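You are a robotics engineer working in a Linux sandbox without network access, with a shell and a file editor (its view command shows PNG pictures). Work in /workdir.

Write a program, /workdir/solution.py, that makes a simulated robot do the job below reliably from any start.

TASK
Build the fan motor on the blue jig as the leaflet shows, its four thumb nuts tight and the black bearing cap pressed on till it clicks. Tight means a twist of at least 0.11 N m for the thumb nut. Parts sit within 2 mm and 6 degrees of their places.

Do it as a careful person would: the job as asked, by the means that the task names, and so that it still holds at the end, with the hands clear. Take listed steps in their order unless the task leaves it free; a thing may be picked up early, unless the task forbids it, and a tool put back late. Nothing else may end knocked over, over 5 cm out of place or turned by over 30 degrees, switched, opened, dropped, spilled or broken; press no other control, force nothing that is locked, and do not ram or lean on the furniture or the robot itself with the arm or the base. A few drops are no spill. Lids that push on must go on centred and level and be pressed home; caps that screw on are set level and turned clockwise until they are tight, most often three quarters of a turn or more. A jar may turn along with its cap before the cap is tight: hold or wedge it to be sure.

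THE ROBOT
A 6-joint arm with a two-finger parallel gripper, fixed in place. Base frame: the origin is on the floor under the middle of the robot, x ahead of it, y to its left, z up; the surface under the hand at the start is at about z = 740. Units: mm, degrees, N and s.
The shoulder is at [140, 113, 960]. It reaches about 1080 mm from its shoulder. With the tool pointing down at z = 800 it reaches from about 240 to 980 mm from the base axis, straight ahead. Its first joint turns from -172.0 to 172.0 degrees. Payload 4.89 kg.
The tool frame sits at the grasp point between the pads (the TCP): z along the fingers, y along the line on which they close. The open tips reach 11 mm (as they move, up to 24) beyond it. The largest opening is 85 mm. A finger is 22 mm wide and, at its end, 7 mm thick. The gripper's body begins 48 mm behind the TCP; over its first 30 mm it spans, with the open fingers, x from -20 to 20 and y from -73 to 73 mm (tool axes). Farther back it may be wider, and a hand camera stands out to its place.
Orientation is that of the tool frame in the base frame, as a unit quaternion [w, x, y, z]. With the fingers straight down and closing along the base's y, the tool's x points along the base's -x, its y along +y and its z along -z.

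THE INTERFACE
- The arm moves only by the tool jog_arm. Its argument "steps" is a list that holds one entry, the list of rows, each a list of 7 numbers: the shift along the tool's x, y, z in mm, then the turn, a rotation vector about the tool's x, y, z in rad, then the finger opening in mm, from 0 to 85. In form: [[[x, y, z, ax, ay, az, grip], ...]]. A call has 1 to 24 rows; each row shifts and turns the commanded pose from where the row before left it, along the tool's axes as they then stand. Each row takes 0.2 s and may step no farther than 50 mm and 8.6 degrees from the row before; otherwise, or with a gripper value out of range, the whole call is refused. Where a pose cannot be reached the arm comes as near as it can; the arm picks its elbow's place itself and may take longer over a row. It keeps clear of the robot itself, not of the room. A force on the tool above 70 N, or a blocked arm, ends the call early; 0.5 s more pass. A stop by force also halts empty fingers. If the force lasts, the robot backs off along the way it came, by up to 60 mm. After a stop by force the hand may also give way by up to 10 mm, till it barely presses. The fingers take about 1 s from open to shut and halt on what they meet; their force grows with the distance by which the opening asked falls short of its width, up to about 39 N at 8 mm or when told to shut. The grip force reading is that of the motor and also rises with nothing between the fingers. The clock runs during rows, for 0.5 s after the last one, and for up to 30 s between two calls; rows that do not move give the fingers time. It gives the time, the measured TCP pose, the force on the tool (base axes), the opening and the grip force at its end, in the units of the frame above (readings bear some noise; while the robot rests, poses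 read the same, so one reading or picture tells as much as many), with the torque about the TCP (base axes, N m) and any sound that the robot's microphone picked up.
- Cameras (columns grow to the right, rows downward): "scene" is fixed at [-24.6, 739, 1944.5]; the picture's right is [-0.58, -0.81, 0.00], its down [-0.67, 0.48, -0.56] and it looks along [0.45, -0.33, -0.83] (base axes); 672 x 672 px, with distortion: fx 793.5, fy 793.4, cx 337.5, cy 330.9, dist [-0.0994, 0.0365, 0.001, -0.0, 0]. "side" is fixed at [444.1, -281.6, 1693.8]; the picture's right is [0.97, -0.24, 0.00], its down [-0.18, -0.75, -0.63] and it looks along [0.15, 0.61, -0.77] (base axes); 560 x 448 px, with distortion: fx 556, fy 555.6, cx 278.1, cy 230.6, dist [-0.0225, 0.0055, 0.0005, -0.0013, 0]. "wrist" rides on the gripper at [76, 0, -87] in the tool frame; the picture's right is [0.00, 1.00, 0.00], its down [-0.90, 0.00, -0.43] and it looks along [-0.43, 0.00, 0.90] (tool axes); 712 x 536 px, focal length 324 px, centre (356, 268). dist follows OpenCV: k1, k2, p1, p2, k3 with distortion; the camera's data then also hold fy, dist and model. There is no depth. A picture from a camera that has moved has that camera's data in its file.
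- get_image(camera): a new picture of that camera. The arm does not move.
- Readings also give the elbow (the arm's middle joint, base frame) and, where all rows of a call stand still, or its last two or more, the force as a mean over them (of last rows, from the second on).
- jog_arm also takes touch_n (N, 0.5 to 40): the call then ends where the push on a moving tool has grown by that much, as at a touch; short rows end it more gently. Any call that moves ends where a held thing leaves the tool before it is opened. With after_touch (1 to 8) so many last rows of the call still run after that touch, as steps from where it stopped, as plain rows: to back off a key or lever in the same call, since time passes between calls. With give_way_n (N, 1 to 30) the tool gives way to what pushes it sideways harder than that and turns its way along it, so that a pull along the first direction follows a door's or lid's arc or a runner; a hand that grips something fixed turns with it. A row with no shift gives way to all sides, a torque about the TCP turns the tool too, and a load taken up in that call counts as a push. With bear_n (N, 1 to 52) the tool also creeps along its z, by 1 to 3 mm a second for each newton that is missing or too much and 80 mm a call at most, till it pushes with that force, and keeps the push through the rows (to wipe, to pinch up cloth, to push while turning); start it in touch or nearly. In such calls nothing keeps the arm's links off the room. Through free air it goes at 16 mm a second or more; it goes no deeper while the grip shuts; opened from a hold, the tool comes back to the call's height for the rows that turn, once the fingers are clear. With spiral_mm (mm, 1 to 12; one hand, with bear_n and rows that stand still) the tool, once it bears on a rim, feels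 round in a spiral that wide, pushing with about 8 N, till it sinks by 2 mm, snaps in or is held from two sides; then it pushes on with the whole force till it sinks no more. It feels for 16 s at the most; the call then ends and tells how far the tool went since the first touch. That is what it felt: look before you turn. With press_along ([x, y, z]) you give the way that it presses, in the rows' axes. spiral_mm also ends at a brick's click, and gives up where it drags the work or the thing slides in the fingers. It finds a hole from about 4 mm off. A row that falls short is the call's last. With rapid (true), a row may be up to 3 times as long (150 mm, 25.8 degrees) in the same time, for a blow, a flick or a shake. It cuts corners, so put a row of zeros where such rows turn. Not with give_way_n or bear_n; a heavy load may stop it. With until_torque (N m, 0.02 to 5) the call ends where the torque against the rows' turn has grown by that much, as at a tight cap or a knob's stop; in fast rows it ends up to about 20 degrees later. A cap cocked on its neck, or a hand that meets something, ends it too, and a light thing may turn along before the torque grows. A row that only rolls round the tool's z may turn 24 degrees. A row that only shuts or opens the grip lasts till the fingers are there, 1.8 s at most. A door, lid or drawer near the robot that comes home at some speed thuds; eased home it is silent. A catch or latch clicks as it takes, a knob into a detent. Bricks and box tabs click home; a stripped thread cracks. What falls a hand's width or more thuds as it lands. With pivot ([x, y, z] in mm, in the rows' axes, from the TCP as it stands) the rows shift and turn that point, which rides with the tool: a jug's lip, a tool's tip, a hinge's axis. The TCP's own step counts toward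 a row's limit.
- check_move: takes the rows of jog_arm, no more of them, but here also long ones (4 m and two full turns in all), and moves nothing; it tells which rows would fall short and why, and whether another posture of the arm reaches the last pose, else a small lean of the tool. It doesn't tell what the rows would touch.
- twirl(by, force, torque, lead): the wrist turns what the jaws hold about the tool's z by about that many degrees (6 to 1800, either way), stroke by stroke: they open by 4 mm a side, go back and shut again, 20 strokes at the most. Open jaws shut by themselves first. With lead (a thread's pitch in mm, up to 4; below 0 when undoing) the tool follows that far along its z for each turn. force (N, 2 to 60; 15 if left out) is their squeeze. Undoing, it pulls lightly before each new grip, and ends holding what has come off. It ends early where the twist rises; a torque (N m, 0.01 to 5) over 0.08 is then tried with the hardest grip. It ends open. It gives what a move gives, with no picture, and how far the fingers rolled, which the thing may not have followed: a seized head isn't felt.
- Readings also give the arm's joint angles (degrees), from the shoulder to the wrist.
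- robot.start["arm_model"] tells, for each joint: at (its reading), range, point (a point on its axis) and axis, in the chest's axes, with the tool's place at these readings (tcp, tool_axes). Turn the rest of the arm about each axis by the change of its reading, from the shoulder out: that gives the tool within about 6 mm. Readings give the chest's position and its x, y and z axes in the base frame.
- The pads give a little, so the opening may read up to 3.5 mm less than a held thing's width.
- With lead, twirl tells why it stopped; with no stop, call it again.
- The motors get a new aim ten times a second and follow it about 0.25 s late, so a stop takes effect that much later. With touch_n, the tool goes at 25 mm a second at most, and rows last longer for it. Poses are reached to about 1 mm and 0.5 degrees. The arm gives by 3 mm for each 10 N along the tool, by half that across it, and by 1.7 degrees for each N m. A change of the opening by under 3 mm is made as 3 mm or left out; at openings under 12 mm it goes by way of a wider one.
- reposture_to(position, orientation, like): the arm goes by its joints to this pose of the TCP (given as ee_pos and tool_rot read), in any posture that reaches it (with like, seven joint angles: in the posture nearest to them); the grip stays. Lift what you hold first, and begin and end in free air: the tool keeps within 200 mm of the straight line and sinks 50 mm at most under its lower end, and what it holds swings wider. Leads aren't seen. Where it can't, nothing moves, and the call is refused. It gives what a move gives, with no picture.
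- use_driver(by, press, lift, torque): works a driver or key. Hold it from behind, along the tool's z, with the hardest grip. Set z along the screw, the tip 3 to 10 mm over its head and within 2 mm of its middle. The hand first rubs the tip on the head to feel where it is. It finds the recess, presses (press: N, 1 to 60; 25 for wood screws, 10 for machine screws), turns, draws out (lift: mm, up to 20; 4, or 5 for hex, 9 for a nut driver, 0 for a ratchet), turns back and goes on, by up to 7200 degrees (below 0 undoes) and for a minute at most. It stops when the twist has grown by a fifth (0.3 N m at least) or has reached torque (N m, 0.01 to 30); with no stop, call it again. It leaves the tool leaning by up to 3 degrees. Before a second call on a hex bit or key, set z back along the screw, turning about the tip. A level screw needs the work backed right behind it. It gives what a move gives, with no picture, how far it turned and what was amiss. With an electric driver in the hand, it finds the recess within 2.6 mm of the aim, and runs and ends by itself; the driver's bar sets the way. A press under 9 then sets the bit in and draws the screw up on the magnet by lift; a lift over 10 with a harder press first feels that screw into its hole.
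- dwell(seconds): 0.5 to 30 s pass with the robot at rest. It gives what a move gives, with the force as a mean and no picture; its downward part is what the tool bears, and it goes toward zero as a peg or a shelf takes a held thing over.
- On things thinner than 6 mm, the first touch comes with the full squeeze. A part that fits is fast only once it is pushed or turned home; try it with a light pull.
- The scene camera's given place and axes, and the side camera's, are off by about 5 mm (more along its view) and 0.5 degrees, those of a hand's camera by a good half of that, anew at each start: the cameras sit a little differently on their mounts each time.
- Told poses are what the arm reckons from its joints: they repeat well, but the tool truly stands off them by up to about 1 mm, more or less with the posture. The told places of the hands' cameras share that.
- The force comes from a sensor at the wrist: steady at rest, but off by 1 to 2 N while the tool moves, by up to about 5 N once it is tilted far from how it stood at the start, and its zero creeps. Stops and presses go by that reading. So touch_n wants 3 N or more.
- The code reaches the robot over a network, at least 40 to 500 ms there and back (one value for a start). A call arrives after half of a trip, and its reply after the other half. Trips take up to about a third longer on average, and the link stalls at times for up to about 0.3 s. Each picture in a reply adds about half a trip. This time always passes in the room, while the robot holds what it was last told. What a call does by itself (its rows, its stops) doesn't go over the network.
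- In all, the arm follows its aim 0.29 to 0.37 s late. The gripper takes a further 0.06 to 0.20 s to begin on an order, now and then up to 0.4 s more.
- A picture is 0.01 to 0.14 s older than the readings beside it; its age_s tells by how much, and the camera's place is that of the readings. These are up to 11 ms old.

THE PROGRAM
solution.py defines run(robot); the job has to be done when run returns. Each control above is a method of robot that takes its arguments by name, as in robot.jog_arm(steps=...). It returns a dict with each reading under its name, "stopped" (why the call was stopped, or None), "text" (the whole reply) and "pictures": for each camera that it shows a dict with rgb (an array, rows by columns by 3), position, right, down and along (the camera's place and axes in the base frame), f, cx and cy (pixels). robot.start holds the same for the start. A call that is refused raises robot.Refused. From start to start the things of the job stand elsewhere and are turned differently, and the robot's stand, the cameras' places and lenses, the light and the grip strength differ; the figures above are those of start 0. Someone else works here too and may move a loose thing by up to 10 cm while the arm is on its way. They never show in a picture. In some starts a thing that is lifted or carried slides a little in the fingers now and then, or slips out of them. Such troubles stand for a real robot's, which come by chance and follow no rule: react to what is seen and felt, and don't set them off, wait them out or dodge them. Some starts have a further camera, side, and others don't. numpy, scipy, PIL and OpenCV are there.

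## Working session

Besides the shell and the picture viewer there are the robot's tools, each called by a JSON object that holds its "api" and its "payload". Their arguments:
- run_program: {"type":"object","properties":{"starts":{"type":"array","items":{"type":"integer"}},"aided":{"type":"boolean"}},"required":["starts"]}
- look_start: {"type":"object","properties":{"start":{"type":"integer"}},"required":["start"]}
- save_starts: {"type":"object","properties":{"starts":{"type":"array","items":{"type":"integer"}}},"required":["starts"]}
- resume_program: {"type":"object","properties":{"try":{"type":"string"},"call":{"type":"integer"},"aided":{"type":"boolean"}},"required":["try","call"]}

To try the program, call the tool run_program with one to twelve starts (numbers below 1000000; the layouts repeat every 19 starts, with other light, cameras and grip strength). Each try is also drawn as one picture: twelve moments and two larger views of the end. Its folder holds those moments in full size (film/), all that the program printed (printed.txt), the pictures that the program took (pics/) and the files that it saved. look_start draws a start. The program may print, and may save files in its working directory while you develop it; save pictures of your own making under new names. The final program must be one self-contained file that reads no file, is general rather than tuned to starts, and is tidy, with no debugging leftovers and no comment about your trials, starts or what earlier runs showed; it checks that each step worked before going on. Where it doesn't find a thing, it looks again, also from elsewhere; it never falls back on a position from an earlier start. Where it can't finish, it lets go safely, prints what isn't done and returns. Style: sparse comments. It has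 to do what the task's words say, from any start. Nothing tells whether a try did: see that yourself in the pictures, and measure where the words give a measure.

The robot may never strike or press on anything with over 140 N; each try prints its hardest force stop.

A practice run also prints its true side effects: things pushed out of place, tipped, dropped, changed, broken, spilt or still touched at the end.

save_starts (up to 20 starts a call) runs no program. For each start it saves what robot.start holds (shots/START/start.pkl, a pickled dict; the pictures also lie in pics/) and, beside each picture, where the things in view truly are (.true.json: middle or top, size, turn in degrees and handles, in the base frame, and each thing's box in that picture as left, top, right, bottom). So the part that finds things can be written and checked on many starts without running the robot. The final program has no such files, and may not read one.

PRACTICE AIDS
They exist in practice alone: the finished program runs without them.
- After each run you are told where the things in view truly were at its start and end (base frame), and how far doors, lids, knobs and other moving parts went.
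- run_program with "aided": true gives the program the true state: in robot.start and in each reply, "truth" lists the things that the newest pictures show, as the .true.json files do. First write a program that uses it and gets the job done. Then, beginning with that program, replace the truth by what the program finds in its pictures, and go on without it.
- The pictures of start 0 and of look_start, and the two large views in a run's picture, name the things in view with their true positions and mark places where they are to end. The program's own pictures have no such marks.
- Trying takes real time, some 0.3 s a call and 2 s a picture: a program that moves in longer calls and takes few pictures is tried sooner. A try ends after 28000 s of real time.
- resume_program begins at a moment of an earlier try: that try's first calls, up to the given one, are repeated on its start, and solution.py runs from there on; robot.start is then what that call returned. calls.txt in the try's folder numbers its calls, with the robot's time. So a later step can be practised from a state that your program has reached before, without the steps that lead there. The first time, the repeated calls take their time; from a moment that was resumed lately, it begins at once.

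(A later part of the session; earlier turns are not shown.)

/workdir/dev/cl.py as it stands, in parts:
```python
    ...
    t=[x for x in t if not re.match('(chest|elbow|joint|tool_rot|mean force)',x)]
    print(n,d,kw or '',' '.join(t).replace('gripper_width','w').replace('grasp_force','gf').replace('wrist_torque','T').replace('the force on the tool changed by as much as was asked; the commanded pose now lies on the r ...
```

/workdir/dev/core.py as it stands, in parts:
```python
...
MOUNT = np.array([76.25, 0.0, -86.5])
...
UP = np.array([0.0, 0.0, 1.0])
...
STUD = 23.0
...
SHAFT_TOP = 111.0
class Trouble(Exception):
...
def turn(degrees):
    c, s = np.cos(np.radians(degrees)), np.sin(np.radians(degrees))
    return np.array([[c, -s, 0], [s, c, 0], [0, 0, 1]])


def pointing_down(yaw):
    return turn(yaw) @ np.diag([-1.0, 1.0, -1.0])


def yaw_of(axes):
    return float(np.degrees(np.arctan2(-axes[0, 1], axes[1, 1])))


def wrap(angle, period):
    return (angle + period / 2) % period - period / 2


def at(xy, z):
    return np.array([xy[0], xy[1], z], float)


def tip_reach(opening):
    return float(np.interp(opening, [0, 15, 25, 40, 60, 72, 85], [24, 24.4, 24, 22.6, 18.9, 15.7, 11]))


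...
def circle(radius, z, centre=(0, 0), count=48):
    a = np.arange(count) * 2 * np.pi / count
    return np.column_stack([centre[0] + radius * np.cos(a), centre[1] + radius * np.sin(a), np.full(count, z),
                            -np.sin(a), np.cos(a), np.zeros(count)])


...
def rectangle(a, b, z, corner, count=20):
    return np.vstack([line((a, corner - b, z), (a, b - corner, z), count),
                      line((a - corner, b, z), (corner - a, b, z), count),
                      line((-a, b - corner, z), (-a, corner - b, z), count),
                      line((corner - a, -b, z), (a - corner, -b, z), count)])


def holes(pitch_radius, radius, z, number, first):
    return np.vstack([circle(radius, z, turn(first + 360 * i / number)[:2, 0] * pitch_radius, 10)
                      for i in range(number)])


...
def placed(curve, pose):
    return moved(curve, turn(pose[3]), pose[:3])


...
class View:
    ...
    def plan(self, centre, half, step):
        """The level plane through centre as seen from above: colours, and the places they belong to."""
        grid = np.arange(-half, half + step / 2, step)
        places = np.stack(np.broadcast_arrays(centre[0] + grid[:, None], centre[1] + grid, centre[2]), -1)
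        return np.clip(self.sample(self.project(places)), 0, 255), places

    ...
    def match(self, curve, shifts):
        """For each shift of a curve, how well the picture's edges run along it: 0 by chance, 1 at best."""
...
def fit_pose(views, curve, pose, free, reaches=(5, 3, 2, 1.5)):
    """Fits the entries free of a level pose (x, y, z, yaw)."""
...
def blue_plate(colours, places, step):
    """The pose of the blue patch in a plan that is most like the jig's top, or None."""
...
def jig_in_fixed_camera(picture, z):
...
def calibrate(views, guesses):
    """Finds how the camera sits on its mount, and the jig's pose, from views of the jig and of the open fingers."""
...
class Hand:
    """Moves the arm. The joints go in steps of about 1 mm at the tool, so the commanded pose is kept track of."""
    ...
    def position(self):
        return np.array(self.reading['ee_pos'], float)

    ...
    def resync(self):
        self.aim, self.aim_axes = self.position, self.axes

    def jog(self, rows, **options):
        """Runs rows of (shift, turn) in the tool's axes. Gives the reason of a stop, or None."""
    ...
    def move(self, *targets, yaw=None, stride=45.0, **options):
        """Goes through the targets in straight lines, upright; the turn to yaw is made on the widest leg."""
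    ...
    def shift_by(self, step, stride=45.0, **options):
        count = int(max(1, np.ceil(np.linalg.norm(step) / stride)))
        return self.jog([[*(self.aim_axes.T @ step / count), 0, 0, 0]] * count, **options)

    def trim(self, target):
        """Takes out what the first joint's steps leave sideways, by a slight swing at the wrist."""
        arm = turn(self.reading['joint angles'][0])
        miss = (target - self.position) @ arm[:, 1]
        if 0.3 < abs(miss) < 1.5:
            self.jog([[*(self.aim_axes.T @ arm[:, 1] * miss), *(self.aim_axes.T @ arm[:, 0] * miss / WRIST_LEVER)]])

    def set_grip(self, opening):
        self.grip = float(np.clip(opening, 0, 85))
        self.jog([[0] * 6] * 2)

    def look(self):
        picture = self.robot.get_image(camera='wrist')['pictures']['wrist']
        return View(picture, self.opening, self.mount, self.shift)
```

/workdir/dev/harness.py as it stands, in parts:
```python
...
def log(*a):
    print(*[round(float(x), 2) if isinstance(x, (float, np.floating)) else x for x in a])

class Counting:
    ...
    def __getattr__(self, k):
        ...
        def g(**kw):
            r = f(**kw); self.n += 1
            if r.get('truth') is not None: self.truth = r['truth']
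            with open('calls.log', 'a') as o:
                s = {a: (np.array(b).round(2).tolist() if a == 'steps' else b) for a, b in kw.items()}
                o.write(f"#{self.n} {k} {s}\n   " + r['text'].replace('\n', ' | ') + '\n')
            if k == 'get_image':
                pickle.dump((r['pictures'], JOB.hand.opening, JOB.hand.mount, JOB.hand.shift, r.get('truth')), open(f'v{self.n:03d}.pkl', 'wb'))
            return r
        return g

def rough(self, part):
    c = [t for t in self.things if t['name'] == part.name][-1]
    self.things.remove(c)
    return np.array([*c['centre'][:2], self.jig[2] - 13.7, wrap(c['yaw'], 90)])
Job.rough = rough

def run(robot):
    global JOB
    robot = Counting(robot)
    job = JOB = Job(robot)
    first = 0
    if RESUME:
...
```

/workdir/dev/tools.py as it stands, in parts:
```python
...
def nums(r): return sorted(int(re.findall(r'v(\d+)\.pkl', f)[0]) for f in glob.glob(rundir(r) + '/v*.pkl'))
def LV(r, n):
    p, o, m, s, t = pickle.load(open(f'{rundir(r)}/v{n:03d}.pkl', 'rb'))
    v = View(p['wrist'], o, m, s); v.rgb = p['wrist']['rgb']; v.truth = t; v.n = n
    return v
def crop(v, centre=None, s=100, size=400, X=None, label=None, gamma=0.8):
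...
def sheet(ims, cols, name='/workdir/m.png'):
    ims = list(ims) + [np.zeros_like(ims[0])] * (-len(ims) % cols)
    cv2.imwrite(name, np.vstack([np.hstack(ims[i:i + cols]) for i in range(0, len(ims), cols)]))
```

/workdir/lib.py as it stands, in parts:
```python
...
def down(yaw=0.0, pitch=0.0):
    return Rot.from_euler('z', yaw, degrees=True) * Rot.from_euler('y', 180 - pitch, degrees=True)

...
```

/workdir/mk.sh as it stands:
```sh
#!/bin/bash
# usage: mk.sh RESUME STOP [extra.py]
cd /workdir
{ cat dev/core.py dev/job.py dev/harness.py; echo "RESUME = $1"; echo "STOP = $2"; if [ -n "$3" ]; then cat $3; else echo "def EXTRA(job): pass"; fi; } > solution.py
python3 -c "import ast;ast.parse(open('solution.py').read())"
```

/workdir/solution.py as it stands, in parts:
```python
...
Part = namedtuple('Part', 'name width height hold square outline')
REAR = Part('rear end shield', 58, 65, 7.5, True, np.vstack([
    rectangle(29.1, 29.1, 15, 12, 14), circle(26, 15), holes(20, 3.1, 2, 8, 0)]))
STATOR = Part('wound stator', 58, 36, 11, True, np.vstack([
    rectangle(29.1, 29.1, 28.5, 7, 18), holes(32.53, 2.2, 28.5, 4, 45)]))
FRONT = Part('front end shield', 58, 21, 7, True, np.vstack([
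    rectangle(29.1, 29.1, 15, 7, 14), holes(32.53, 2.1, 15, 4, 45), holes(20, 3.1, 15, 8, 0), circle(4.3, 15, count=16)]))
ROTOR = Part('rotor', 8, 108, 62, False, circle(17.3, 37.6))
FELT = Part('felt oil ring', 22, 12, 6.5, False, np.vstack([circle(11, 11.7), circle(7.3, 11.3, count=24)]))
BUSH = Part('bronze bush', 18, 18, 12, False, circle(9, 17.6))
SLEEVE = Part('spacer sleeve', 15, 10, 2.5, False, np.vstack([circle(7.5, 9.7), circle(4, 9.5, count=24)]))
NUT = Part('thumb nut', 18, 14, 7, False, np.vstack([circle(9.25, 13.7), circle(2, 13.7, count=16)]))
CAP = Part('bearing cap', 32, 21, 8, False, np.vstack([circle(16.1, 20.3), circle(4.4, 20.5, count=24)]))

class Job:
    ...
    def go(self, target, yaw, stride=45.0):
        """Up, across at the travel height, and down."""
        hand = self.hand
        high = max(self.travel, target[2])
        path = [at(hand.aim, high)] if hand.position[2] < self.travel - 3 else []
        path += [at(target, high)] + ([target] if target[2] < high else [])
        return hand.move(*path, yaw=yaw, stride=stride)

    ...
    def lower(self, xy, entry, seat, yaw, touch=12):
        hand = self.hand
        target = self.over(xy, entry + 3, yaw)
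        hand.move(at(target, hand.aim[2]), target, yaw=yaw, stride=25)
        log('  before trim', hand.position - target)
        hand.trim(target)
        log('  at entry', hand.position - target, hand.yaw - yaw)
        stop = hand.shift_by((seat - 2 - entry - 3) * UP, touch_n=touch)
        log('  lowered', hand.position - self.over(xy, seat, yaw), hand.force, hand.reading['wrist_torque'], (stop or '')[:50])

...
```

```bash
cd /workdir && cat > dev/job.py <<'E'


# ---------------------------------------------------------------- the parts

# hold: how far above its foot the finger tips take it; outline: its edges from above; skirt: its wall's lower edge
Part = namedtuple('Part', 'name width height hold outline skirt')
REAR = Part('rear end shield', 58, 65, 7.5, np.vstack([
    rectangle(29.1, 29.1, 15, 12, 14), circle(26, 15), holes(20, 3.1, 2, 8, 0)]), None)
STATOR = Part('wound stator', 58, 36, 11, np.vstack([
    rectangle(29.1, 29.1, 28.5, 7, 18), holes(32.53, 2.2, 28.5, 4, 45)]), None)
FRONT = Part('front end shield', 58, 21, 6.5, np.vstack([
    rectangle(29.1, 29.1, 15, 7, 14), holes(32.53, 2.1, 15, 4, 45), holes(20, 3.1, 15, 8, 0)]), None)
ROTOR = Part('rotor', 7.5, 108, 55, circle(17.3, 37.6), None)
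FELT = Part('felt oil ring', 22, 12, 6, np.vstack([circle(11, 11.7), circle(7.3, 11.3, count=24)]), (11, 0.3))
BUSH = Part('bronze bush', 18, 18, 12, circle(9, 17.6), (7, 0.5))
SLEEVE = Part('spacer sleeve', 15, 10, 2.5, np.vstack([circle(7.5, 9.7), circle(4, 9.5, count=16)]), (7.5, 0.3))
NUT = Part('thumb nut', 18.5, 14, 7, np.vstack([circle(9.25, 13.7), circle(2.2, 13.7, count=12)]), (9.25, 5.3))
CAP = Part('bearing cap', 32, 21, 6, np.vstack([circle(16.1, 20.3), circle(4.4, 20.5, count=24)]), (16.1, 0.3))


def is_square(part):
    return part.width == 58


def edges_of(part, pose, view):
    """The part's edges that show in a view, in the part's own frame."""
    if part.skirt is None:
        return part.outline
    eye = (view.eye - pose[:3]) @ turn(pose[3])
    radius, z = part.skirt
    skirt = circle(radius, z, count=72)
    return np.vstack([part.outline, skirt[skirt[:, :2] @ eye[:2] / radius > radius + 0.4 * np.linalg.norm(eye[:2])]])


def square_grid(half, step):
    steps = np.arange(-half, half + step / 2, step)
    return np.array([(x, y, 0) for x in steps for y in steps])


def spot(view, part, pose, reach):
    """The part's pose within reach of a guess, at the guessed height, and how well it matches."""
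    curve = edges_of(part, pose, view)
    shifts = square_grid(reach, 0.5 if reach < 5 else 1.0)
    scores = view.match(placed(curve, pose), shifts)
    pose = pose + [*shifts[scores.argmax()], 0]
    pose = fit_pose([view], curve, pose, [0, 1, 3] if is_square(part) else [0, 1], (2.5, 1.5))[0]
    return pose, view.match(placed(curve, pose), np.zeros(3))[0]


def sound(view, part, pose, low, high):
    """How far above a guessed pose the part lies, between low and high, and how well it matches."""
    rises = np.arange(low, high, 0.25)
    scores = view.match(placed(edges_of(part, pose, view), pose), rises[:, None] * UP)
    return rises[scores.argmax()], scores.max()


class Lost(Trouble):
    pass


class Job:
    def __init__(self, robot):
        self.robot = robot
        self.hand = Hand(robot)

    @property
    def travel(self):
        return self.jig[2] + 145

    def go(self, target, yaw, stride=45.0):
        """Up, across at the travel height, and down."""
        hand = self.hand
        high = max(self.travel, target[2])
        path = [at(hand.aim, high)] if hand.position[2] < self.travel - 3 else []
        path += [at(target, high)] + ([target] if target[2] < high else [])
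        return hand.move(*path, yaw=yaw, stride=stride)

    def look_down(self, place, z, yaw=0.0, slant=0.0):
        self.go(at(place + turn(yaw)[:2, 0] * (MOUNT[0] - slant), z), yaw)
        return self.hand.look()

    def find_jig(self):
        hand = self.hand
        guess = jig_in_fixed_camera(self.robot.start['pictures']['scene'], 757.0)
        views, guesses, shifts = [], [], []
        for yaw, height, eye in ((0, 190, (-45, 0)), (-100, 80, (20, 45)), (0, 70, (-40, 55)), (0, 70, (-40, -55)),
                                 (100, 80, (20, -45))):
            place = guess[:2] + turn(guess[3])[:2, :2] @ eye + turn(yaw)[:2, 0] * MOUNT[0]
            hand.move(at(place, guess[2] + height), yaw=yaw)
            hand.jog([[0] * 6])
            views.append(hand.look())
            guess = blue_plate(*views[-1].plan(guess, 150, 1.0), 1.0)
            guesses.append(guess)
            shifts.append(views[-1].tool - hand.position)
        hand.mount, self.jig, share = calibrate(views, guesses)
        hand.shift = np.mean(shifts, 0)
        self.jig[:3] -= hand.shift
        self.motor = self.jig.copy()
        log('jig', self.jig, 'mount', hand.mount[:3], np.degrees(hand.mount[3:]), 'share', share, 'shift', hand.shift)

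    def locate(self, part):
        rough = self.rough(part)
        above = self.look_down(rough[:2], self.travel + (35 if part is ROTOR else 0), slant=15)
        pose, score = spot(above, part, rough, 4)
        log(part.name, 'above', pose, score)
        if score < 0.3:
            raise Lost('not there')
        return pose

    def pick(self, part):
        hand = self.hand
        pose = self.locate(part)
        yaw = wrap(pose[3], 90) if is_square(part) else 0.0
        hand.grip = part.width + 14
        target = at(pose, pose[2] + part.hold + tip_reach(part.width))
        self.go(at(pose, pose[2] + min(part.height, 65) + 32), yaw)
        if hand.move(target, yaw=yaw, touch_n=6):
            raise Lost('met something')
        seen, score = spot(hand.look(), part, pose, 4)
        log('  down', seen - pose, score)
        if score < 0.2:
            raise Lost('gone')
        hand.set_grip(19 if part is FELT else 0)
        view = hand.look()
        seen, score = spot(view, part, np.array([*view.tool[:2], pose[2], yaw]), 2)
        self.offset = view.tool_axes.T @ (seen[:3] - view.tool)
        self.held_yaw = wrap(seen[3] - yaw_of(view.tool_axes), 90) if is_square(part) else 0.0
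        log('  gripped', hand.opening, hand.reading['grasp_force'], hand.force, 'offset', self.offset, self.held_yaw, score)
        if abs(hand.opening - part.width) > 4:
            raise Lost('empty')
        hand.shift_by(25 * UP, stride=8)

    def check_hold(self, part):
        """Looks how far the held part has slid in the fingers."""
        view = self.hand.look()
        pose = np.array([*(view.tool + view.tool_axes @ self.offset), yaw_of(view.tool_axes) + self.held_yaw])
        rise, score = sound(view, part, pose, -min(part.height, 45), 8)
        log('  in hand', rise, score, self.hand.opening, self.hand.reading['grasp_force'], self.truth_of(part))
        if abs(self.hand.opening - part.width) > 4 or score < 0.2:
            raise Lost('slipped')
        if abs(rise) > 0.8:
            self.offset[2] -= rise
        return view

    def carry(self, part, *targets, yaw, stride=35):
        for target in targets:
            for _ in range(3):
                stop = self.hand.move(target, yaw=yaw, stride=stride)
                if not stop:
                    break
                log('  carry stop', stop[:60])
                self.check_hold(part)

    def survey(self, part, reference, level, clear):
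        hand = self.hand
        z = max(self.travel, self.jig[2] + clear + 22 + self.offset[2])
        self.carry(part, at(hand.aim, z), yaw=hand.yaw)
        self.carry(part, at(self.motor[:2] + turn(self.motor[3])[:2, 0] * 70, z), yaw=self.motor[3])
        view = self.check_hold(part)
        if reference is not None:
            pose, score = spot(view, reference, np.array([*self.motor[:2], self.jig[2] + level, self.motor[3]]), 3)
            log('  motor', pose - self.jig, score)
            self.motor[[0, 1, 3]] = pose[[0, 1, 3]]
        return view

    def over(self, xy, foot, yaw):
        return at(xy, self.jig[2] + foot) - pointing_down(yaw) @ self.offset

    def lower(self, part, xy, entry, seat, yaw):
        hand = self.hand
        target = self.over(xy, entry + 10, yaw)
        if target[2] < hand.aim[2]:
            self.carry(part, at(target, hand.aim[2]), target, yaw=yaw, stride=25)
        else:
            self.carry(part, at(target, hand.aim[2]), yaw=yaw)
        hand.trim(target)
        log('  at entry', hand.position - target, hand.yaw - yaw)
        for _ in range(3):
            stop = hand.shift_by((self.over(xy, seat - 2, yaw)[2] - hand.aim[2]) * UP, touch_n=5)
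            log('  lowered', hand.position - self.over(xy, seat, yaw), hand.force, (stop or '')[:50])
            self.check_hold(part)
            if hand.position[2] - self.over(xy, seat, yaw)[2] < 1.5:
                return
            hand.jog([[0] * 6] * 3, bear_n=6, spiral_mm=2.5)
            hand.resync()
            log('  spiral', hand.position - self.over(xy, seat, yaw), hand.force, (hand.reading['stopped'] or '')[:60])
            if hand.position[2] - self.over(xy, seat, yaw)[2] < 1.5:
                return
        raise Trouble('stuck')

    def release(self, part):
        hand = self.hand
        hand.set_grip(part.width + 6)
        hand.move(at(hand.aim, self.travel + 20), stride=20)

    def fetch(self, part):
        for _ in range(3):
            try:
                return self.pick(part)
            except Lost as e:
                log('  LOST', e)
                self.hand.set_grip(part.width + 14)
                self.look_down(self.hand.position[:2], self.travel, slant=40)

    def fit_part(self, part, reference, level, entry, seat, clear):
        self.fetch(part)
        view = self.survey(part, reference, level, clear)
        xy = self.motor[:2]
        yaw = self.motor[3] - self.held_yaw
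        if clear > 100:
            tip, share = fit_pose([view], circle(3.75, 0), [*xy, self.jig[2] + SHAFT_TOP - 1.3, 0], [0, 1], (8, 5, 3, 2))
            log('  shaft', tip[:2] - xy, share, self.truth_of(ROTOR))
            self.lower(part, tip[:2], SHAFT_TOP, SHAFT_TOP - 22, yaw)
        self.lower(part, xy, entry, seat, yaw)
        if part is CAP:
            for n in (12, 20, 30):
                log(self.hand.jog([[0, 0, 2, 0, 0, 0]] * 6, touch_n=n), self.hand.reading['text'])
        self.release(part)
        view = self.look_down(self.motor[:2], self.travel + 20, slant=60)
        log('  placed', *sound(view, part, np.array([*xy, self.jig[2] + seat, self.motor[3]]), -5, 40), self.truth_of(part))

    def nut(self, sx, sy):
        hand = self.hand
        self.fetch(NUT)
        self.survey(NUT, FRONT, 42, 111)
        xy = self.motor[:2] + turn(self.motor[3])[:2, :2] @ [sx * STUD, sy * STUD]
        yaw = self.motor[3] + (45 if sx * sy < 0 else -45) + 90
        target = self.over(xy, 72, yaw)
        self.carry(NUT, at(target, hand.aim[2]), target, yaw=yaw, stride=25)
        hand.trim(target)
        log('  at entry', hand.position - target, hand.yaw - yaw)
        stop = hand.shift_by(-17 * UP, touch_n=4)
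        log('  lowered', hand.position - self.over(xy, 0, yaw), hand.force, (stop or '')[:50])
        self.check_hold(NUT)
        self.nut_xy, self.nut_yaw = xy, yaw

    def steps(self):
        return [self.find_jig,
                lambda: self.fit_part(REAR, None, 0, 7, 0, 10),
                lambda: self.fit_part(FELT, REAR, 0, 9, 3, 65),
                lambda: self.fit_part(BUSH, REAR, 0, 15, 3, 65),
                lambda: self.fit_part(STATOR, REAR, 0, 58, 13, 65),
                lambda: self.fit_part(ROTOR, STATOR, 13, 31, 3, 65),
                lambda: self.fit_part(SLEEVE, STATOR, 13, 60, 41, 111),
                lambda: self.fit_part(FRONT, STATOR, 13, 65, 42, 111),
                lambda: self.nut(1, -1), lambda: self.nut(-1, 1), lambda: self.nut(1, 1), lambda: self.nut(-1, -1),
                lambda: self.fit_part(FELT, FRONT, 42, 63, 57, 111),
                lambda: self.fit_part(BUSH, FRONT, 42, 69, 57, 111),
                lambda: self.fit_part(CAP, FRONT, 42, 75, 57, 111)]
E
python3 - <<'E'
s=open('/workdir/dev/harness.py').read()
s=s.replace("""            if r.get('truth') is not None: self.truth = r['truth']
""","""            if r.get('truth') is not None:
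                self.truth = r['truth']
                for t in self.truth:
                    same = [u for u in JOB.things if u['name'] == t['name']]
                    if same and len([u for u in self.truth if u['name'] == t['name']]) == len(same):
                        JOB.things = [u for u in JOB.things if u['name'] != t['name']] + [u for u in self.truth if u['name'] == t['name']]
                    elif same:
                        u = min(same, key=lambda u: np.linalg.norm(np.subtract(u['centre'], t['centre'])))
                        if np.linalg.norm(np.subtract(u['centre'], t['centre'])) < 45: u.update(t)
""")
s=s.replace("""    c = [t for t in self.things if t['name'] == part.name][-1]
    self.things.remove(c)
""","""    c = [t for t in self.things if t['name'] == part.name and t['foot_top_z'][0] < 750][-1]
""")
s=s.replace("Job.rough = rough","""Job.rough = rough
def truth_of(self, part):
    c = [t for t in self.robot.truth or [] if t['name'] == part.name]
    if not c: return None
    t = min(c, key=lambda t: np.linalg.norm(np.subtract(t['centre'][:2], self.hand.position[:2])))
    return f"[true {t['centre'][:2]} foot {t['foot_top_z'][0] - self.jig[2]:.1f} yaw {t['yaw']} tilt {t['tilt']}]"
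Job.truth_of = truth_of""")
open('/workdir/dev/harness.py','w').write(s)
E
./mk.sh None 9
```

```text
(no output)
```

{"api": "run_program", "payload": {"starts": [1], "aided": true}}

```text
start 1: the program crashed; ended at 207 s after 115 calls; force stops 0; side effects: mo rotor is still touched; picture: runs/010_start1/film.png
truly, at the start (base frame, mm): motor jig middle [720.0, 265.0, 752.0], turned -90.0 degrees; rear end shield middle [630.0, 461.0, 776.0], turned -93.0 degrees; wound stator middle [738.0, 456.0, 762.0], turned -93.0 degrees; rotor middle [756.0, 20.0, 798.0], turned -90.0 degrees; spacer sleeve middle [756.0, 82.0, 749.0], turned -90.0 degrees; front end shield middle [743.0, 552.0, 754.0], turned -93.0 degrees; felt oil ring middle [614.0, 582.0, 750.0], turned -93.0 degrees; bronze bush middle [690.0, 82.0, 753.0], turned -90.0 degrees; felt oil ring middle [656.0, 532.0, 750.0], turned -93.0 degrees; bronze bush middle [690.0, 20.0, 753.0], turned -90.0 degrees; bearing cap middle [756.0, -42.0, 754.0], turned -90.0 degrees; thumb nut middle [624.0, 82.0, 751.0], turned -90.0 degrees; thumb nut middle [624.0, 20.0, 751.0], turned -90.0 degrees; thumb nut middle [624.0, -42.0, 751.0], turned -90.0 degrees; thumb nut middle [690.0, -42.0, 751.0], turned -90.0 degrees
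truly, at the end (base frame, mm): motor jig middle [720.0, 265.0, 752.0], turned -90.0 degrees; rear end shield middle [720.0, 265.0, 790.0], turned -90.0 degrees; wound stator middle [719.0, 265.0, 790.0], turned -90.0 degrees; rotor middle [719.0, 264.0, 815.0], turned -87.0 degrees; spacer sleeve middle [756.0, 82.0, 749.0], turned -90.0 degrees; front end shield middle [743.0, 552.0, 754.0], turned -93.0 degrees; felt oil ring middle [614.0, 582.0, 750.0], turned -93.0 degrees; bronze bush middle [690.0, 82.0, 753.0], turned -90.0 degrees; felt oil ring middle [719.0, 264.0, 767.0], turned -86.0 degrees; bronze bush middle [719.0, 264.0, 770.0], turned -87.0 degrees; bearing cap middle [756.0, -42.0, 754.0], turned -90.0 degrees; thumb nut middle [624.0, 82.0, 751.0], turned -90.0 degrees; thumb nut middle [624.0, 20.0, 751.0], turned -90.0 degrees; thumb nut middle [624.0, -42.0, 751.0], turned -90.0 degrees; thumb nut middle [690.0, -42.0, 751.0], turned -90.0 degrees; motor casting tray middle [687.0, 506.0, 746.0], turned -93.0 degrees
720.0, 264.0] foot 3.1 yaw -90.0 tilt 0]
  placed -1.0 0.83 [true [720.0, 264.0] foot 3.1 yaw -90.0 tilt 0]
--- step 4 call 72 t 100.8
wound stator above [738.25 455.92 744.22  -2.68] 1.0
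  down [-0.53 -0.23  0.    0.11] 0.74
  gripped 58.0 43.5 [ 0.   0.1 -0.6] offset [ 0.76 -0.06 30.55] -0.17 0.57
  in hand 0.25 0.54 58.0 43.9 [true [790.0, 265.0] foot 113.1 yaw -90.0 tilt 0]
  motor [-0.29 -0.37  0.    0.26] 0.94
  at entry [ 0.59 -0.32 -0.78] -0.01
  lowered [ 0.49 -0.82 34.22] [ 0.2  0.7 -3.3] stopped in row 2: the force on the tool changed by
  in hand 0.25 0.55 58.0 44.0 [true [720.0, 264.0] foot 47.1 yaw -90.0 tilt 0]
  spiral [0.39 0.28 1.22] [ 0.6  0.3 -2.6] stopped in row 3: it sank and bears again, or is held from t
  placed 3.25 0.68 [true [721.0, 265.0] foot 14.1 yaw -90.0 tilt 0]
--- step 5 call 93 t 131.8
rotor above [756.11  20.74 744.22   0.  ] 0.98
  down [ 0.47 -0.39  0.    0.  ] 0.75
  gripped 7.5 44.6 [ 0.1 -1.9 -0.3] offset [-0.11 -0.11 79.35] 0.0 0.84
  in hand 0.75 0.87 7.5 44.5 [true [790.0, 265.0] foot 86.1 yaw -90.0 tilt 0]
  motor [ 0.82 -0.15 13.    0.26] 0.83
  at entry [-0.05  0.11  0.42] 0.0
  lowered [0.25 0.31 0.22] [ 0.9 -0.1 -1.9] stopped in row 1: the force on the tool changed by
  in hand 5.0 0.69 7.5 44.4 [true [720.0, 265.0] foot 3.1 yaw -90.0 tilt 0]
  spiral [-0.55  1.01  4.92] [-2.  -2.5  5.8] 
  lowered [-0.35  1.21  5.12] [ 0.3 -0.4 -0.4] stopped in row 1: the force on the tool changed by
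  in hand -1.5 0.67 7.5 44.7 [true [720.0, 266.0] foot 3.1 yaw -90.0 tilt 1]
  spiral [2.25 1.41 3.52] [-2.5 -1.3  1.7] 
  lowered [2.25 1.41 3.52] [-0.3  0.5  0.6] stopped in row 1: the force on the tool changed by
  in hand -1.0 0.65 7.5 44.6 [true [722.0, 266.0] foot 3.1 yaw -88.0 tilt 2]
  spiral [-2.05 -1.09  2.12] [-0.5  2.2  3.3] 
Traceback (most recent call last):
  File "solution.py", line 687, in run
    steps[i]()
    ~~~~~~~~^^
  File "solution.py", line 623, in <lambda>
    lambda: self.fit_part(ROTOR, STATOR, 13, 31, 3, 65),
            ~~~~~~~~~~~~~^^^^^^^^^^^^^^^^^^^^^^^^^^^^^^
  File "solution.py", line 594, in fit_part
    self.lower(part, xy, entry, seat, yaw)
    ~~~~~~~~~~^^^^^^^^^^^^^^^^^^^^^^^^^^^^
  File "solution.py", line 569, in lower
    raise Trouble('stuck')
<run_path>.Trouble: stuck
```

```bash
cd /workdir && head -36 runs/010_start1/printed.txt | cut -c1-200; cat > t7.py <<'E'
exec(open('dev/tools.py').read())
print(nums(10))
ims=[]
for n in [n for n in nums(10) if n>=88]:
    v=LV(10,n)
    ims.append(crop(v,centre=[720,265,790],s=130,size=390))
sheet(ims,4)
E
python3 t7.py
```

```text
--- step 0 call 0 t 0.0
jig [719.94 265.33 757.92   0.04] mount [-0.48  1.59  0.64] [ 0.22  0.02 -0.15] share 0.87 shift [ 0.82  0.36 -0.15]
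--- step 1 call 15 t 22.6
rear end shield above [630.32 460.9  744.22  -2.72] 0.95
  down [0.57 0.28 0.   0.17] 0.59
  gripped 58.0 43.6 [ 0.9 -0.1  2.9] offset [-1.04  0.19 27.32] -0.23 0.54
  in hand 0.0 0.38 58.0 43.8 [true [791.0, 265.0] foot 117.1 yaw -90.0 tilt 0]
  at entry [ 0.5   0.07 -0.64] 0.02
  lowered [ 0.8  -0.03  0.36] [ 0.8 -0.7  0.9] stopped in row 1: the force on the tool changed by
  in hand 0.25 0.64 58.0 43.3 [true [720.0, 265.0] foot 0.1 yaw -89.0 tilt 0]
  placed 0.5 0.9 [true [720.0, 265.0] foot 0.1 yaw -90.0 tilt 0]
--- step 2 call 34 t 51.6
felt oil ring above [655.38 532.   744.22  -3.  ] 0.99
  down [ 0.28 -0.09  0.    0.  ] 0.92
  gripped 20.0 2.9 [-0.2  0.2 -0.2] offset [-0.9   0.68 30.24] 0.0 0.58
  in hand -0.25 0.42 20.0 2.4 [true [791.0, 265.0] foot 114.1 yaw -93.0 tilt 1]
  motor [-0.02  0.09  0.    0.53] 0.96
  at entry [ 0.47  0.17 -0.06] -0.01
  lowered [0.57 0.27 0.24] [-0.2 -0.2  0. ] stopped in row 1: the force on the tool changed by
  in hand -0.5 0.57 20.0 2.7 [true [720.0, 265.0] foot 3.1 yaw -93.0 tilt 1]
  placed 0.5 0.93 [true [720.0, 264.0] foot 3.1 yaw -93.0 tilt 0]
--- step 3 call 53 t 75.8
bronze bush above [689.89  20.18 744.22   0.  ] 0.82
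  down [0.35 0.12 0.   0.  ] 0.7
  gripped 18.0 45.0 [ 0.4 -0.5  0. ] offset [ 0.43 -0.07 35.64] 0.0 0.53
  in hand -0.25 0.81 18.0 44.7 [true [789.0, 266.0] foot 109.1 yaw -90.0 tilt 0]
  motor [-0.08 -0.36  0.    0.34] 0.95
  at entry [-0.48 -0.34 -0.17] 0.01
  lowered [ 0.12 -0.34  0.73] [0.4 0.  0. ] stopped in row 1: the force on the tool changed by
  in hand -5.0 0.51 18.0 45.6 [true [720.0, 264.0] foot 3.1 yaw -90.0 tilt 0]
  placed -1.0 0.83 [true [720.0, 264.0] foot 3.1 yaw -90.0 tilt 0]
--- step 4 call 72 t 100.8
wound stator above [738.25 455.92 744.22  -2.68] 1.0
  down [-0.53 -0.23  0.    0.11] 0.74
  gripped 58.0 43.5 [ 0.   0.1 -0.6] offset [ 0.76 -0.06 30.55] -0.17 0.57
  in hand 0.25 0.54 58.0 43.9 [true [790.0, 265.0] foot 113.1 yaw -90.0 tilt 0]
[3, 6, 9, 12, 15, 17, 20, 22, 26, 30, 34, 36, 39, 41, 45, 49, 53, 55, 58, 60, 64, 68, 72, 74, 77, 79, 83, 88, 93, 95, 98, 100, 104, 108, 111, 114]
```

View /workdir/m.png

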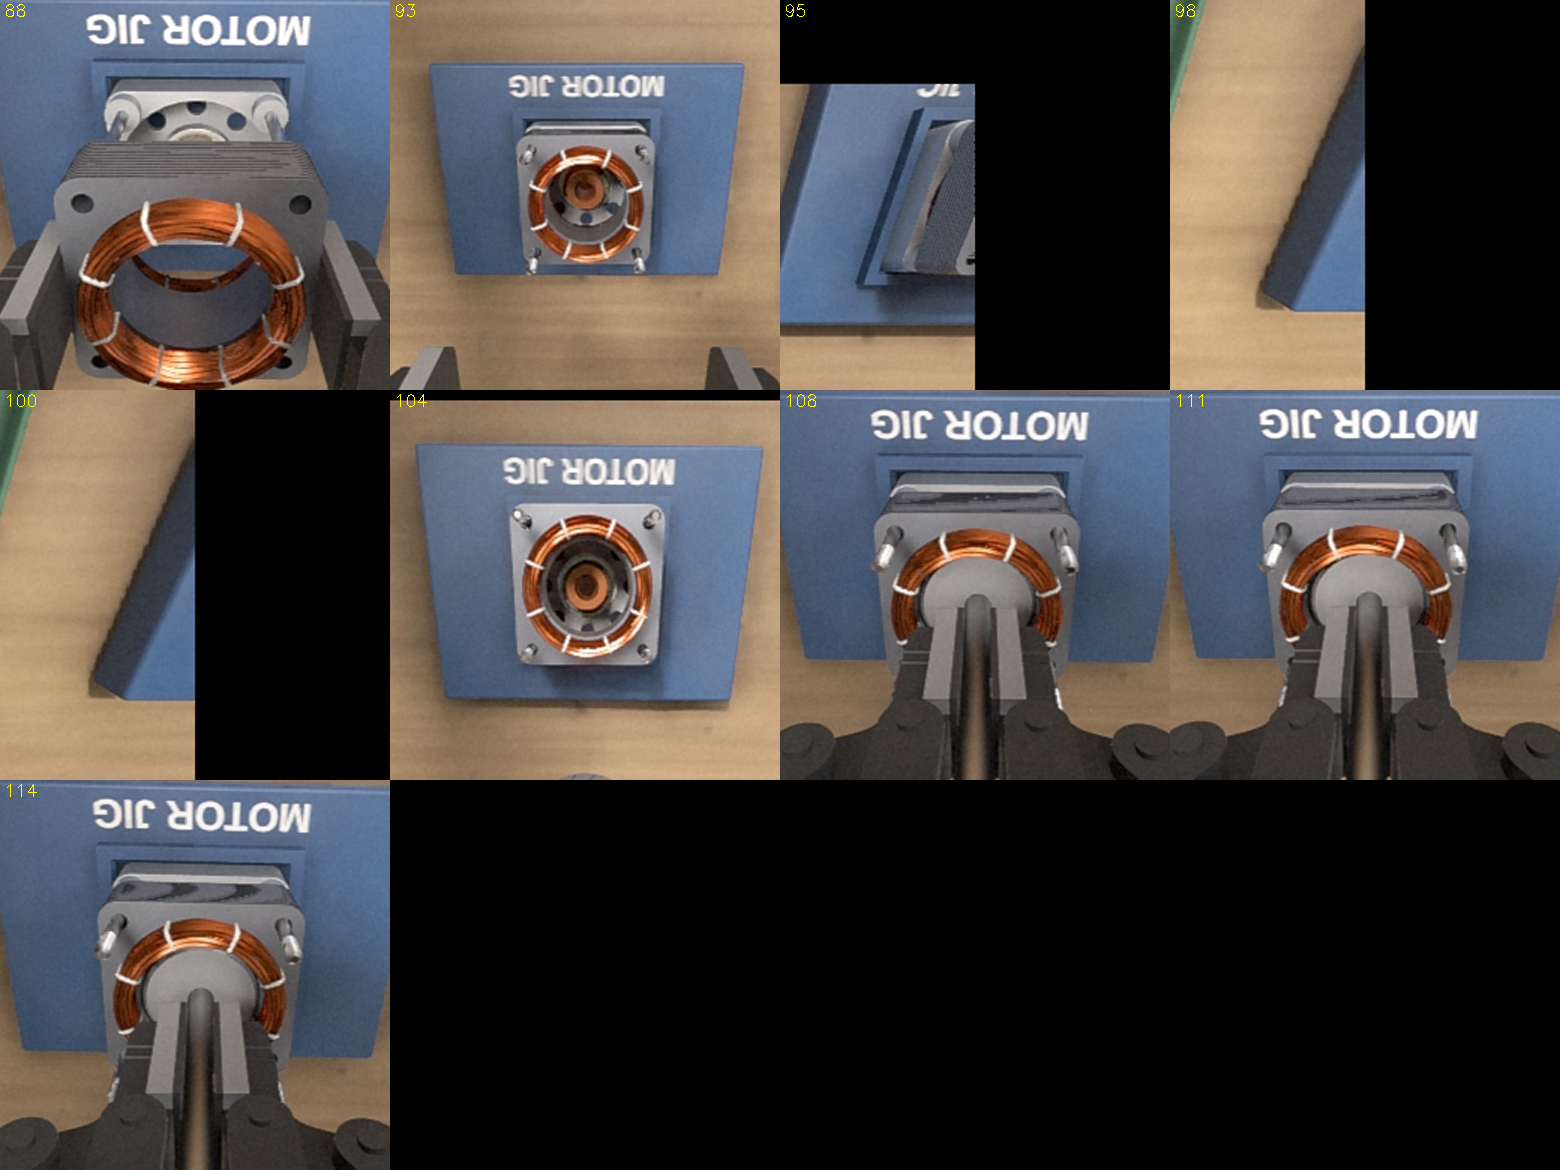

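```bash
cd /workdir && python3 - <<'E'
s=open('dev/job.py').read()
s=s.replace("""            self.check_hold(part)
            if hand.position[2] - self.over(xy, seat, yaw)[2] < 1.5:
                return
            hand.jog""","""            if hand.position[2] - self.over(xy, seat, yaw)[2] < 1.5:
                return
            hand.jog""")
s=s.replace("-min(part.height, 45), 8)","-min(part.height, 45), 2)")
s=s.replace("""        self.check_hold(NUT)
        self.nut_xy""","""        hand.look()
        self.nut_xy""")
open('dev/job.py','w').write(s)
E
./mk.sh "('010_start1',5)" 9
```

```text
(no output)
```

{"api": "resume_program", "payload": {"try": "010_start1", "call": 93, "aided": true}}

```text
start 1: the program ran to its end; ended at 256 s after 78 calls; force stops 0; side effects: mo nut3 is still touched; picture: runs/011_start1/film.png
truly, at the start (base frame, mm): motor jig middle [720.0, 265.0, 752.0], turned -90.0 degrees; rear end shield middle [630.0, 461.0, 776.0], turned -93.0 degrees; wound stator middle [738.0, 456.0, 762.0], turned -93.0 degrees; rotor middle [756.0, 20.0, 798.0], turned -90.0 degrees; spacer sleeve middle [756.0, 82.0, 749.0], turned -90.0 degrees; front end shield middle [743.0, 552.0, 754.0], turned -93.0 degrees; felt oil ring middle [614.0, 582.0, 750.0], turned -93.0 degrees; bronze bush middle [690.0, 82.0, 753.0], turned -90.0 degrees; felt oil ring middle [656.0, 532.0, 750.0], turned -93.0 degrees; bronze bush middle [690.0, 20.0, 753.0], turned -90.0 degrees; bearing cap middle [756.0, -42.0, 754.0], turned -90.0 degrees; thumb nut middle [624.0, 82.0, 751.0], turned -90.0 degrees; thumb nut middle [624.0, 20.0, 751.0], turned -90.0 degrees; thumb nut middle [624.0, -42.0, 751.0], turned -90.0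 degrees; thumb nut middle [690.0, -42.0, 751.0], turned -90.0 degrees
truly, at the end (base frame, mm): motor jig middle [720.0, 265.0, 752.0], turned -90.0 degrees; rear end shield middle [720.0, 265.0, 790.0], turned -90.0 degrees; wound stator middle [720.0, 265.0, 790.0], turned -91.0 degrees; rotor middle [719.0, 265.0, 815.0], turned -90.0 degrees; spacer sleeve middle [719.0, 265.0, 806.0], turned -90.0 degrees; front end shield middle [720.0, 264.0, 810.0], turned -90.0 degrees; felt oil ring middle [614.0, 582.0, 750.0], turned -93.0 degrees; bronze bush middle [690.0, 82.0, 753.0], turned -90.0 degrees; felt oil ring middle [720.0, 265.0, 767.0], turned -92.0 degrees; bronze bush middle [719.0, 265.0, 770.0], turned -90.0 degrees; bearing cap middle [756.0, -42.0, 754.0], turned -90.0 degrees; thumb nut middle [624.0, 82.0, 751.0], turned -90.0 degrees; thumb nut middle [624.0, 20.0, 751.0], turned -90.0 degrees; thumb nut middle [624.0, -42.0, 751.0], turned -90.0 degrees; thumb nut middle [743.0, 242.0, 826.0], turned 45.0 degrees; rotor tray middle [690.0, 20.0, 751.0], turned -90.0 degrees
--- step 5 call 93 t 131.8
rotor above [756.35  20.98 744.22   0.  ] 0.98
  down [ 0.22 -0.62  0.    0.  ] 0.75
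  gripped 7.5 44.3 [ 0.1 -1.8  0.2] offset [ 0.33 -0.09 79.21] 0.0 0.85
  in hand -0.75 0.87 7.5 44.7 [true [789.0, 265.0] foot 86.1 yaw -90.0 tilt 0]
  motor [ 0.34 -0.09 13.    0.32] 0.82
  at entry [-0.01 -0.33 -0.24] -0.0
  lowered [-0.21  0.17  0.06] [ 0.5 -0.1 -0.2] stopped in row 1: the force on the tool changed by
  placed 4.25 0.72 [true [720.0, 265.0] foot 3.1 yaw -90.0 tilt 0]
--- step 6 call 112 t 156.6
spacer sleeve above [755.86  82.43 744.22   0.  ] 0.95
  down [ 0.33 -0.18  0.    0.  ] 0.84
  gripped 15.2 44.8 [ 0.2 -0.2 -0.2] offset [-1.03  0.   27.01] 0.0 0.57
  in hand -0.25 0.71 15.2 45.2 [true [790.0, 265.0] foot 133.1 yaw -90.0 tilt 3]
  motor [ 0.51 -0.1  13.    0.28] 0.8
  shaft [-0.67  0.3 ] 0.83 [true [720.0, 265.0] foot 3.1 yaw -90.0 tilt 0]
  at entry [-0.15  0.08 -0.13] 0.0
  lowered [ 0.05  0.18 -2.43] [ 0.5 -0.6 -0.1] 
  at entry [ 0.18 -0.32 -0.03] 0.0
  lowered [-0.02  0.48  1.37] [1.1 0.4 0.1] stopped in row 1: the force on the tool changed by
  placed -3.25 0.67 [true [719.0, 265.0] foot 42.1 yaw -90.0 tilt 0]
--- step 7 call 134 t 185.7
front end shield above [742.45 551.81 744.22  -2.68] 1.0
  down [ 0.24  0.06  0.   -0.06] 0.93
  gripped 58.0 43.5 [ 0.  -0.2 -0.7] offset [ 0.05 -0.04 26.42] -0.28 0.9
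  in hand 0.0 0.74 58.0 43.5 [true [791.0, 265.0] foot 133.1 yaw -90.0 tilt 0]
  motor [-0.67 -0.   13.    0.08] 0.82
  shaft [0.04 0.25] 0.62 [true [719.0, 265.0] foot 3.1 yaw -90.0 tilt 0]
  at entry [ 0.14 -0.12  0.06] 0.0
  lowered [ 0.44 -0.22 -2.24] [ 0.2 -0.4 -0.7] 
  at entry [0.58 0.13 0.06] 0.0
  lowered [ 0.88  0.23 12.56] [ 0.4 -0.7 -1.6] stopped in row 1: the force on the tool changed by
  spiral [ 0.68 -0.57  0.36] [1.  1.7 3. ] 
  placed 1.25 0.7 [true [720.0, 264.0] foot 42.1 yaw -90.0 tilt 0]
--- step 8 call 156 t 233.3
thumb nut above [690.22 -41.61 744.22   0.  ] 0.96
  down [-0.14 -0.01  0.    0.  ] 0.75
  gripped 18.8 45.4 [ 0.2 -0.4 -0.4] offset [-0.91  0.09 31.63] 0.0 0.61
  in hand -0.5 0.74 18.8 44.5 [true [791.0, 265.0] foot 132.1 yaw -90.0 tilt 0]
  motor [-0.06 -0.95 42.   -0.52] 0.87
  at entry [ 0.41  0.   -0.35] -0.01
  lowered [-0.19  0.7  61.25] [-0.2  0.4 -0.3] stopped in row 1: the force on the tool changed by
--- step 9 call 171 t 255.6
```

```bash
cd /workdir && cat > dev/x3.py <<'E'
def EXTRA(job):
    h = job.hand
    for by in (60, 120, 360, 360, 360, 720, 720):
        h.reading = job.robot.twirl(by=by, force=15, torque=0.16, lead=0.7)
        t = h.reading['text'].split('\n')
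        log(by, 'yaw', yaw_of(h.axes), h.position - job.over(job.nut_xy, 0, job.nut_yaw), [x for x in t if not x.startswith(('chest', 'elbow', 'tool_rot', 'ee_pos'))])
        h.resync(); h.look()
        log('    ', job.truth_of(NUT))
        if h.reading['stopped']: break
E
./mk.sh "('011_start1',9)" 9 dev/x3.py
```

```text
(no output)
```

{"api": "resume_program", "payload": {"try": "011_start1", "call": 171, "aided": true}}

```text
start 1: the program ran to its end; ended at 364 s after 10 calls; force stops 0; side effects: mo nut3 is still touched; picture: runs/012_start1/film.png
truly, at the start (base frame, mm): motor jig middle [720.0, 265.0, 752.0], turned -90.0 degrees; rear end shield middle [630.0, 461.0, 776.0], turned -93.0 degrees; wound stator middle [738.0, 456.0, 762.0], turned -93.0 degrees; rotor middle [756.0, 20.0, 798.0], turned -90.0 degrees; spacer sleeve middle [756.0, 82.0, 749.0], turned -90.0 degrees; front end shield middle [743.0, 552.0, 754.0], turned -93.0 degrees; felt oil ring middle [614.0, 582.0, 750.0], turned -93.0 degrees; bronze bush middle [690.0, 82.0, 753.0], turned -90.0 degrees; felt oil ring middle [656.0, 532.0, 750.0], turned -93.0 degrees; bronze bush middle [690.0, 20.0, 753.0], turned -90.0 degrees; bearing cap middle [756.0, -42.0, 754.0], turned -90.0 degrees; thumb nut middle [624.0, 82.0, 751.0], turned -90.0 degrees; thumb nut middle [624.0, 20.0, 751.0], turned -90.0 degrees; thumb nut middle [624.0, -42.0, 751.0], turned -90.0 degrees; thumb nut middle [690.0, -42.0, 751.0], turned -90.0 degrees
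truly, at the end (base frame, mm): motor jig middle [720.0, 265.0, 752.0], turned -90.0 degrees; rear end shield middle [720.0, 265.0, 790.0], turned -90.0 degrees; wound stator middle [721.0, 264.0, 790.0], turned -90.0 degrees; rotor middle [721.0, 265.0, 815.0], turned -91.0 degrees; spacer sleeve middle [721.0, 265.0, 806.0], turned -91.0 degrees; front end shield middle [721.0, 264.0, 810.0], turned -90.0 degrees; felt oil ring middle [614.0, 582.0, 750.0], turned -93.0 degrees; bronze bush middle [690.0, 82.0, 753.0], turned -90.0 degrees; bearing cap middle [756.0, -42.0, 754.0], turned -90.0 degrees; thumb nut middle [624.0, 82.0, 751.0], turned -90.0 degrees; thumb nut middle [624.0, 20.0, 751.0], turned -90.0 degrees; thumb nut middle [624.0, -42.0, 751.0], turned -90.0 degrees; thumb nut middle [743.0, 242.0, 824.0], turned 124.0 degrees; rotor tray middle [690.0, 20.0, 751.0], turned -90.0 degrees; motor leaflet middle [1020.0, 281.0, 873.0], turned -86.0 degrees; motor casting tray middle [687.0, 506.0, 746.0], turned -93.0 degrees
--- step 9 call 171 t 255.6
60 yaw 74.47 [-0.39  0.7  61.35] ['t: 262.6', 'force: [0.0, 0.9, -0.6]', 'mean force: [-0.42, 0.96, -0.54]', 'wrist_torque: [-0.12, 0.01, 0.01]', 'gripper_width: 28.8', 'grasp_force: 0.0', 'joint angles: [8.8, 39.7, 0.0, 79.9, 119.5, 90.1, -65.6]', 'fingers rolled: 60.0', 'strokes: 1']
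     [true [743.0, 242.0] foot 61.1 yaw -15.0 tilt 0]
120 yaw -54.26 [-0.39  1.7  62.65] ['t: 280.7', 'force: [0.3, 0.2, -1.0]', 'mean force: [-0.09, 0.2, -1.1]', 'wrist_torque: [-0.03, 0.05, 0.0]', 'gripper_width: 28.5', 'grasp_force: 0.0', 'joint angles: [9.0, 39.5, 0.0, 80.1, 120.0, 90.2, 63.2]', 'fingers rolled: 120.0', 'strokes: 3']
     [true [743.0, 242.0] foot 61.1 yaw -145.0 tilt 0]
360 yaw -54.26 [-0.19  1.1  62.55] ['t: 311.2', 'force: [0.1, 0.0, -1.5]', 'mean force: [0.07, 0.01, -1.38]', 'wrist_torque: [0.0, 0.03, -0.01]', 'gripper_width: 28.8', 'grasp_force: 0.1', 'joint angles: [9.1, 39.8, 0.0, 79.6, 119.3, 90.8, 63.3]', 'fingers rolled: 360.0', 'strokes: 4']
     [true [743.0, 242.0] foot 60.1 yaw -144.0 tilt 0]
360 yaw -54.27 [-0.29  1.9  62.15] ['t: 341.8', 'force: [0.3, 0.1, -1.2]', 'mean force: [0.24, 0.18, -1.2]', 'wrist_torque: [-0.03, 0.06, 0.0]', 'gripper_width: 28.8', 'grasp_force: 0.0', 'joint angles: [9.3, 40.1, 0.0, 78.9, 118.2, 91.3, 63.6]', 'fingers rolled: 360.0', 'strokes: 4']
     [true [743.0, 242.0] foot 59.1 yaw -144.0 tilt 0]
360 yaw 36.01 [-0.39  3.   65.85] ['t: 364.1', 'force: [-0.1, 0.3, -0.7]', 'mean force: [-0.19, 0.93, 0.39]', 'wrist_torque: [-0.06, -0.01, 0.0]', 'gripper_width: 0.0', 'grasp_force: 36.1', 'joint angles: [9.5, 39.7, 0.0, 79.1, 118.6, 91.5, -26.5]', 'fingers rolled: 90.0', 'strokes: 2', 'stopped: the grip shut on nothing']
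     [true [743.0, 242.0] foot 59.1 yaw 124.0 tilt 0]
```

```bash
cd /workdir && cat > dev/x3.py <<'E'
def EXTRA(job):
    h = job.hand
    def roll(deg, step, **o):
        n = int(np.ceil(abs(deg) / step))
        return h.jog([[0, 0, 0, 0, 0, np.radians(deg / n)]] * n, **o)
    def st(tag):
        log(tag, 'yaw %.1f' % yaw_of(h.axes), h.position - job.over(job.nut_xy, 0, job.nut_yaw), h.force, h.reading['wrist_torque'], h.opening, h.reading['grasp_force'], (h.reading['stopped'] or '')[:40], h.reading.get('sound'))
    centre = job.nut_yaw
    roll(54, 10, until_torque=0.08); st('first')
    for k in range(30):
        h.set_grip(25)
        roll(-108, 22)
        h.move(at(job.over(job.nut_xy, 0, job.nut_yaw), job.jig[2] + 65 + 24.3), yaw=centre + 54)
        h.set_grip(0)
        s = roll(108, 8, until_torque=0.06); st(k)
        if s: break
    h.look(); log(job.truth_of(NUT))
    h.set_grip(25)
    h.move(at(job.over(job.nut_xy, 0, job.nut_yaw), job.jig[2] + 65 + 24.3), yaw=centre + 54)
    h.set_grip(0)
    for k in range(25):
        roll(4, 4); st(k)
    h.look(); log(job.truth_of(NUT))
E
./mk.sh "('011_start1',9)" 9 dev/x3.py
```

```text
(no output)
```

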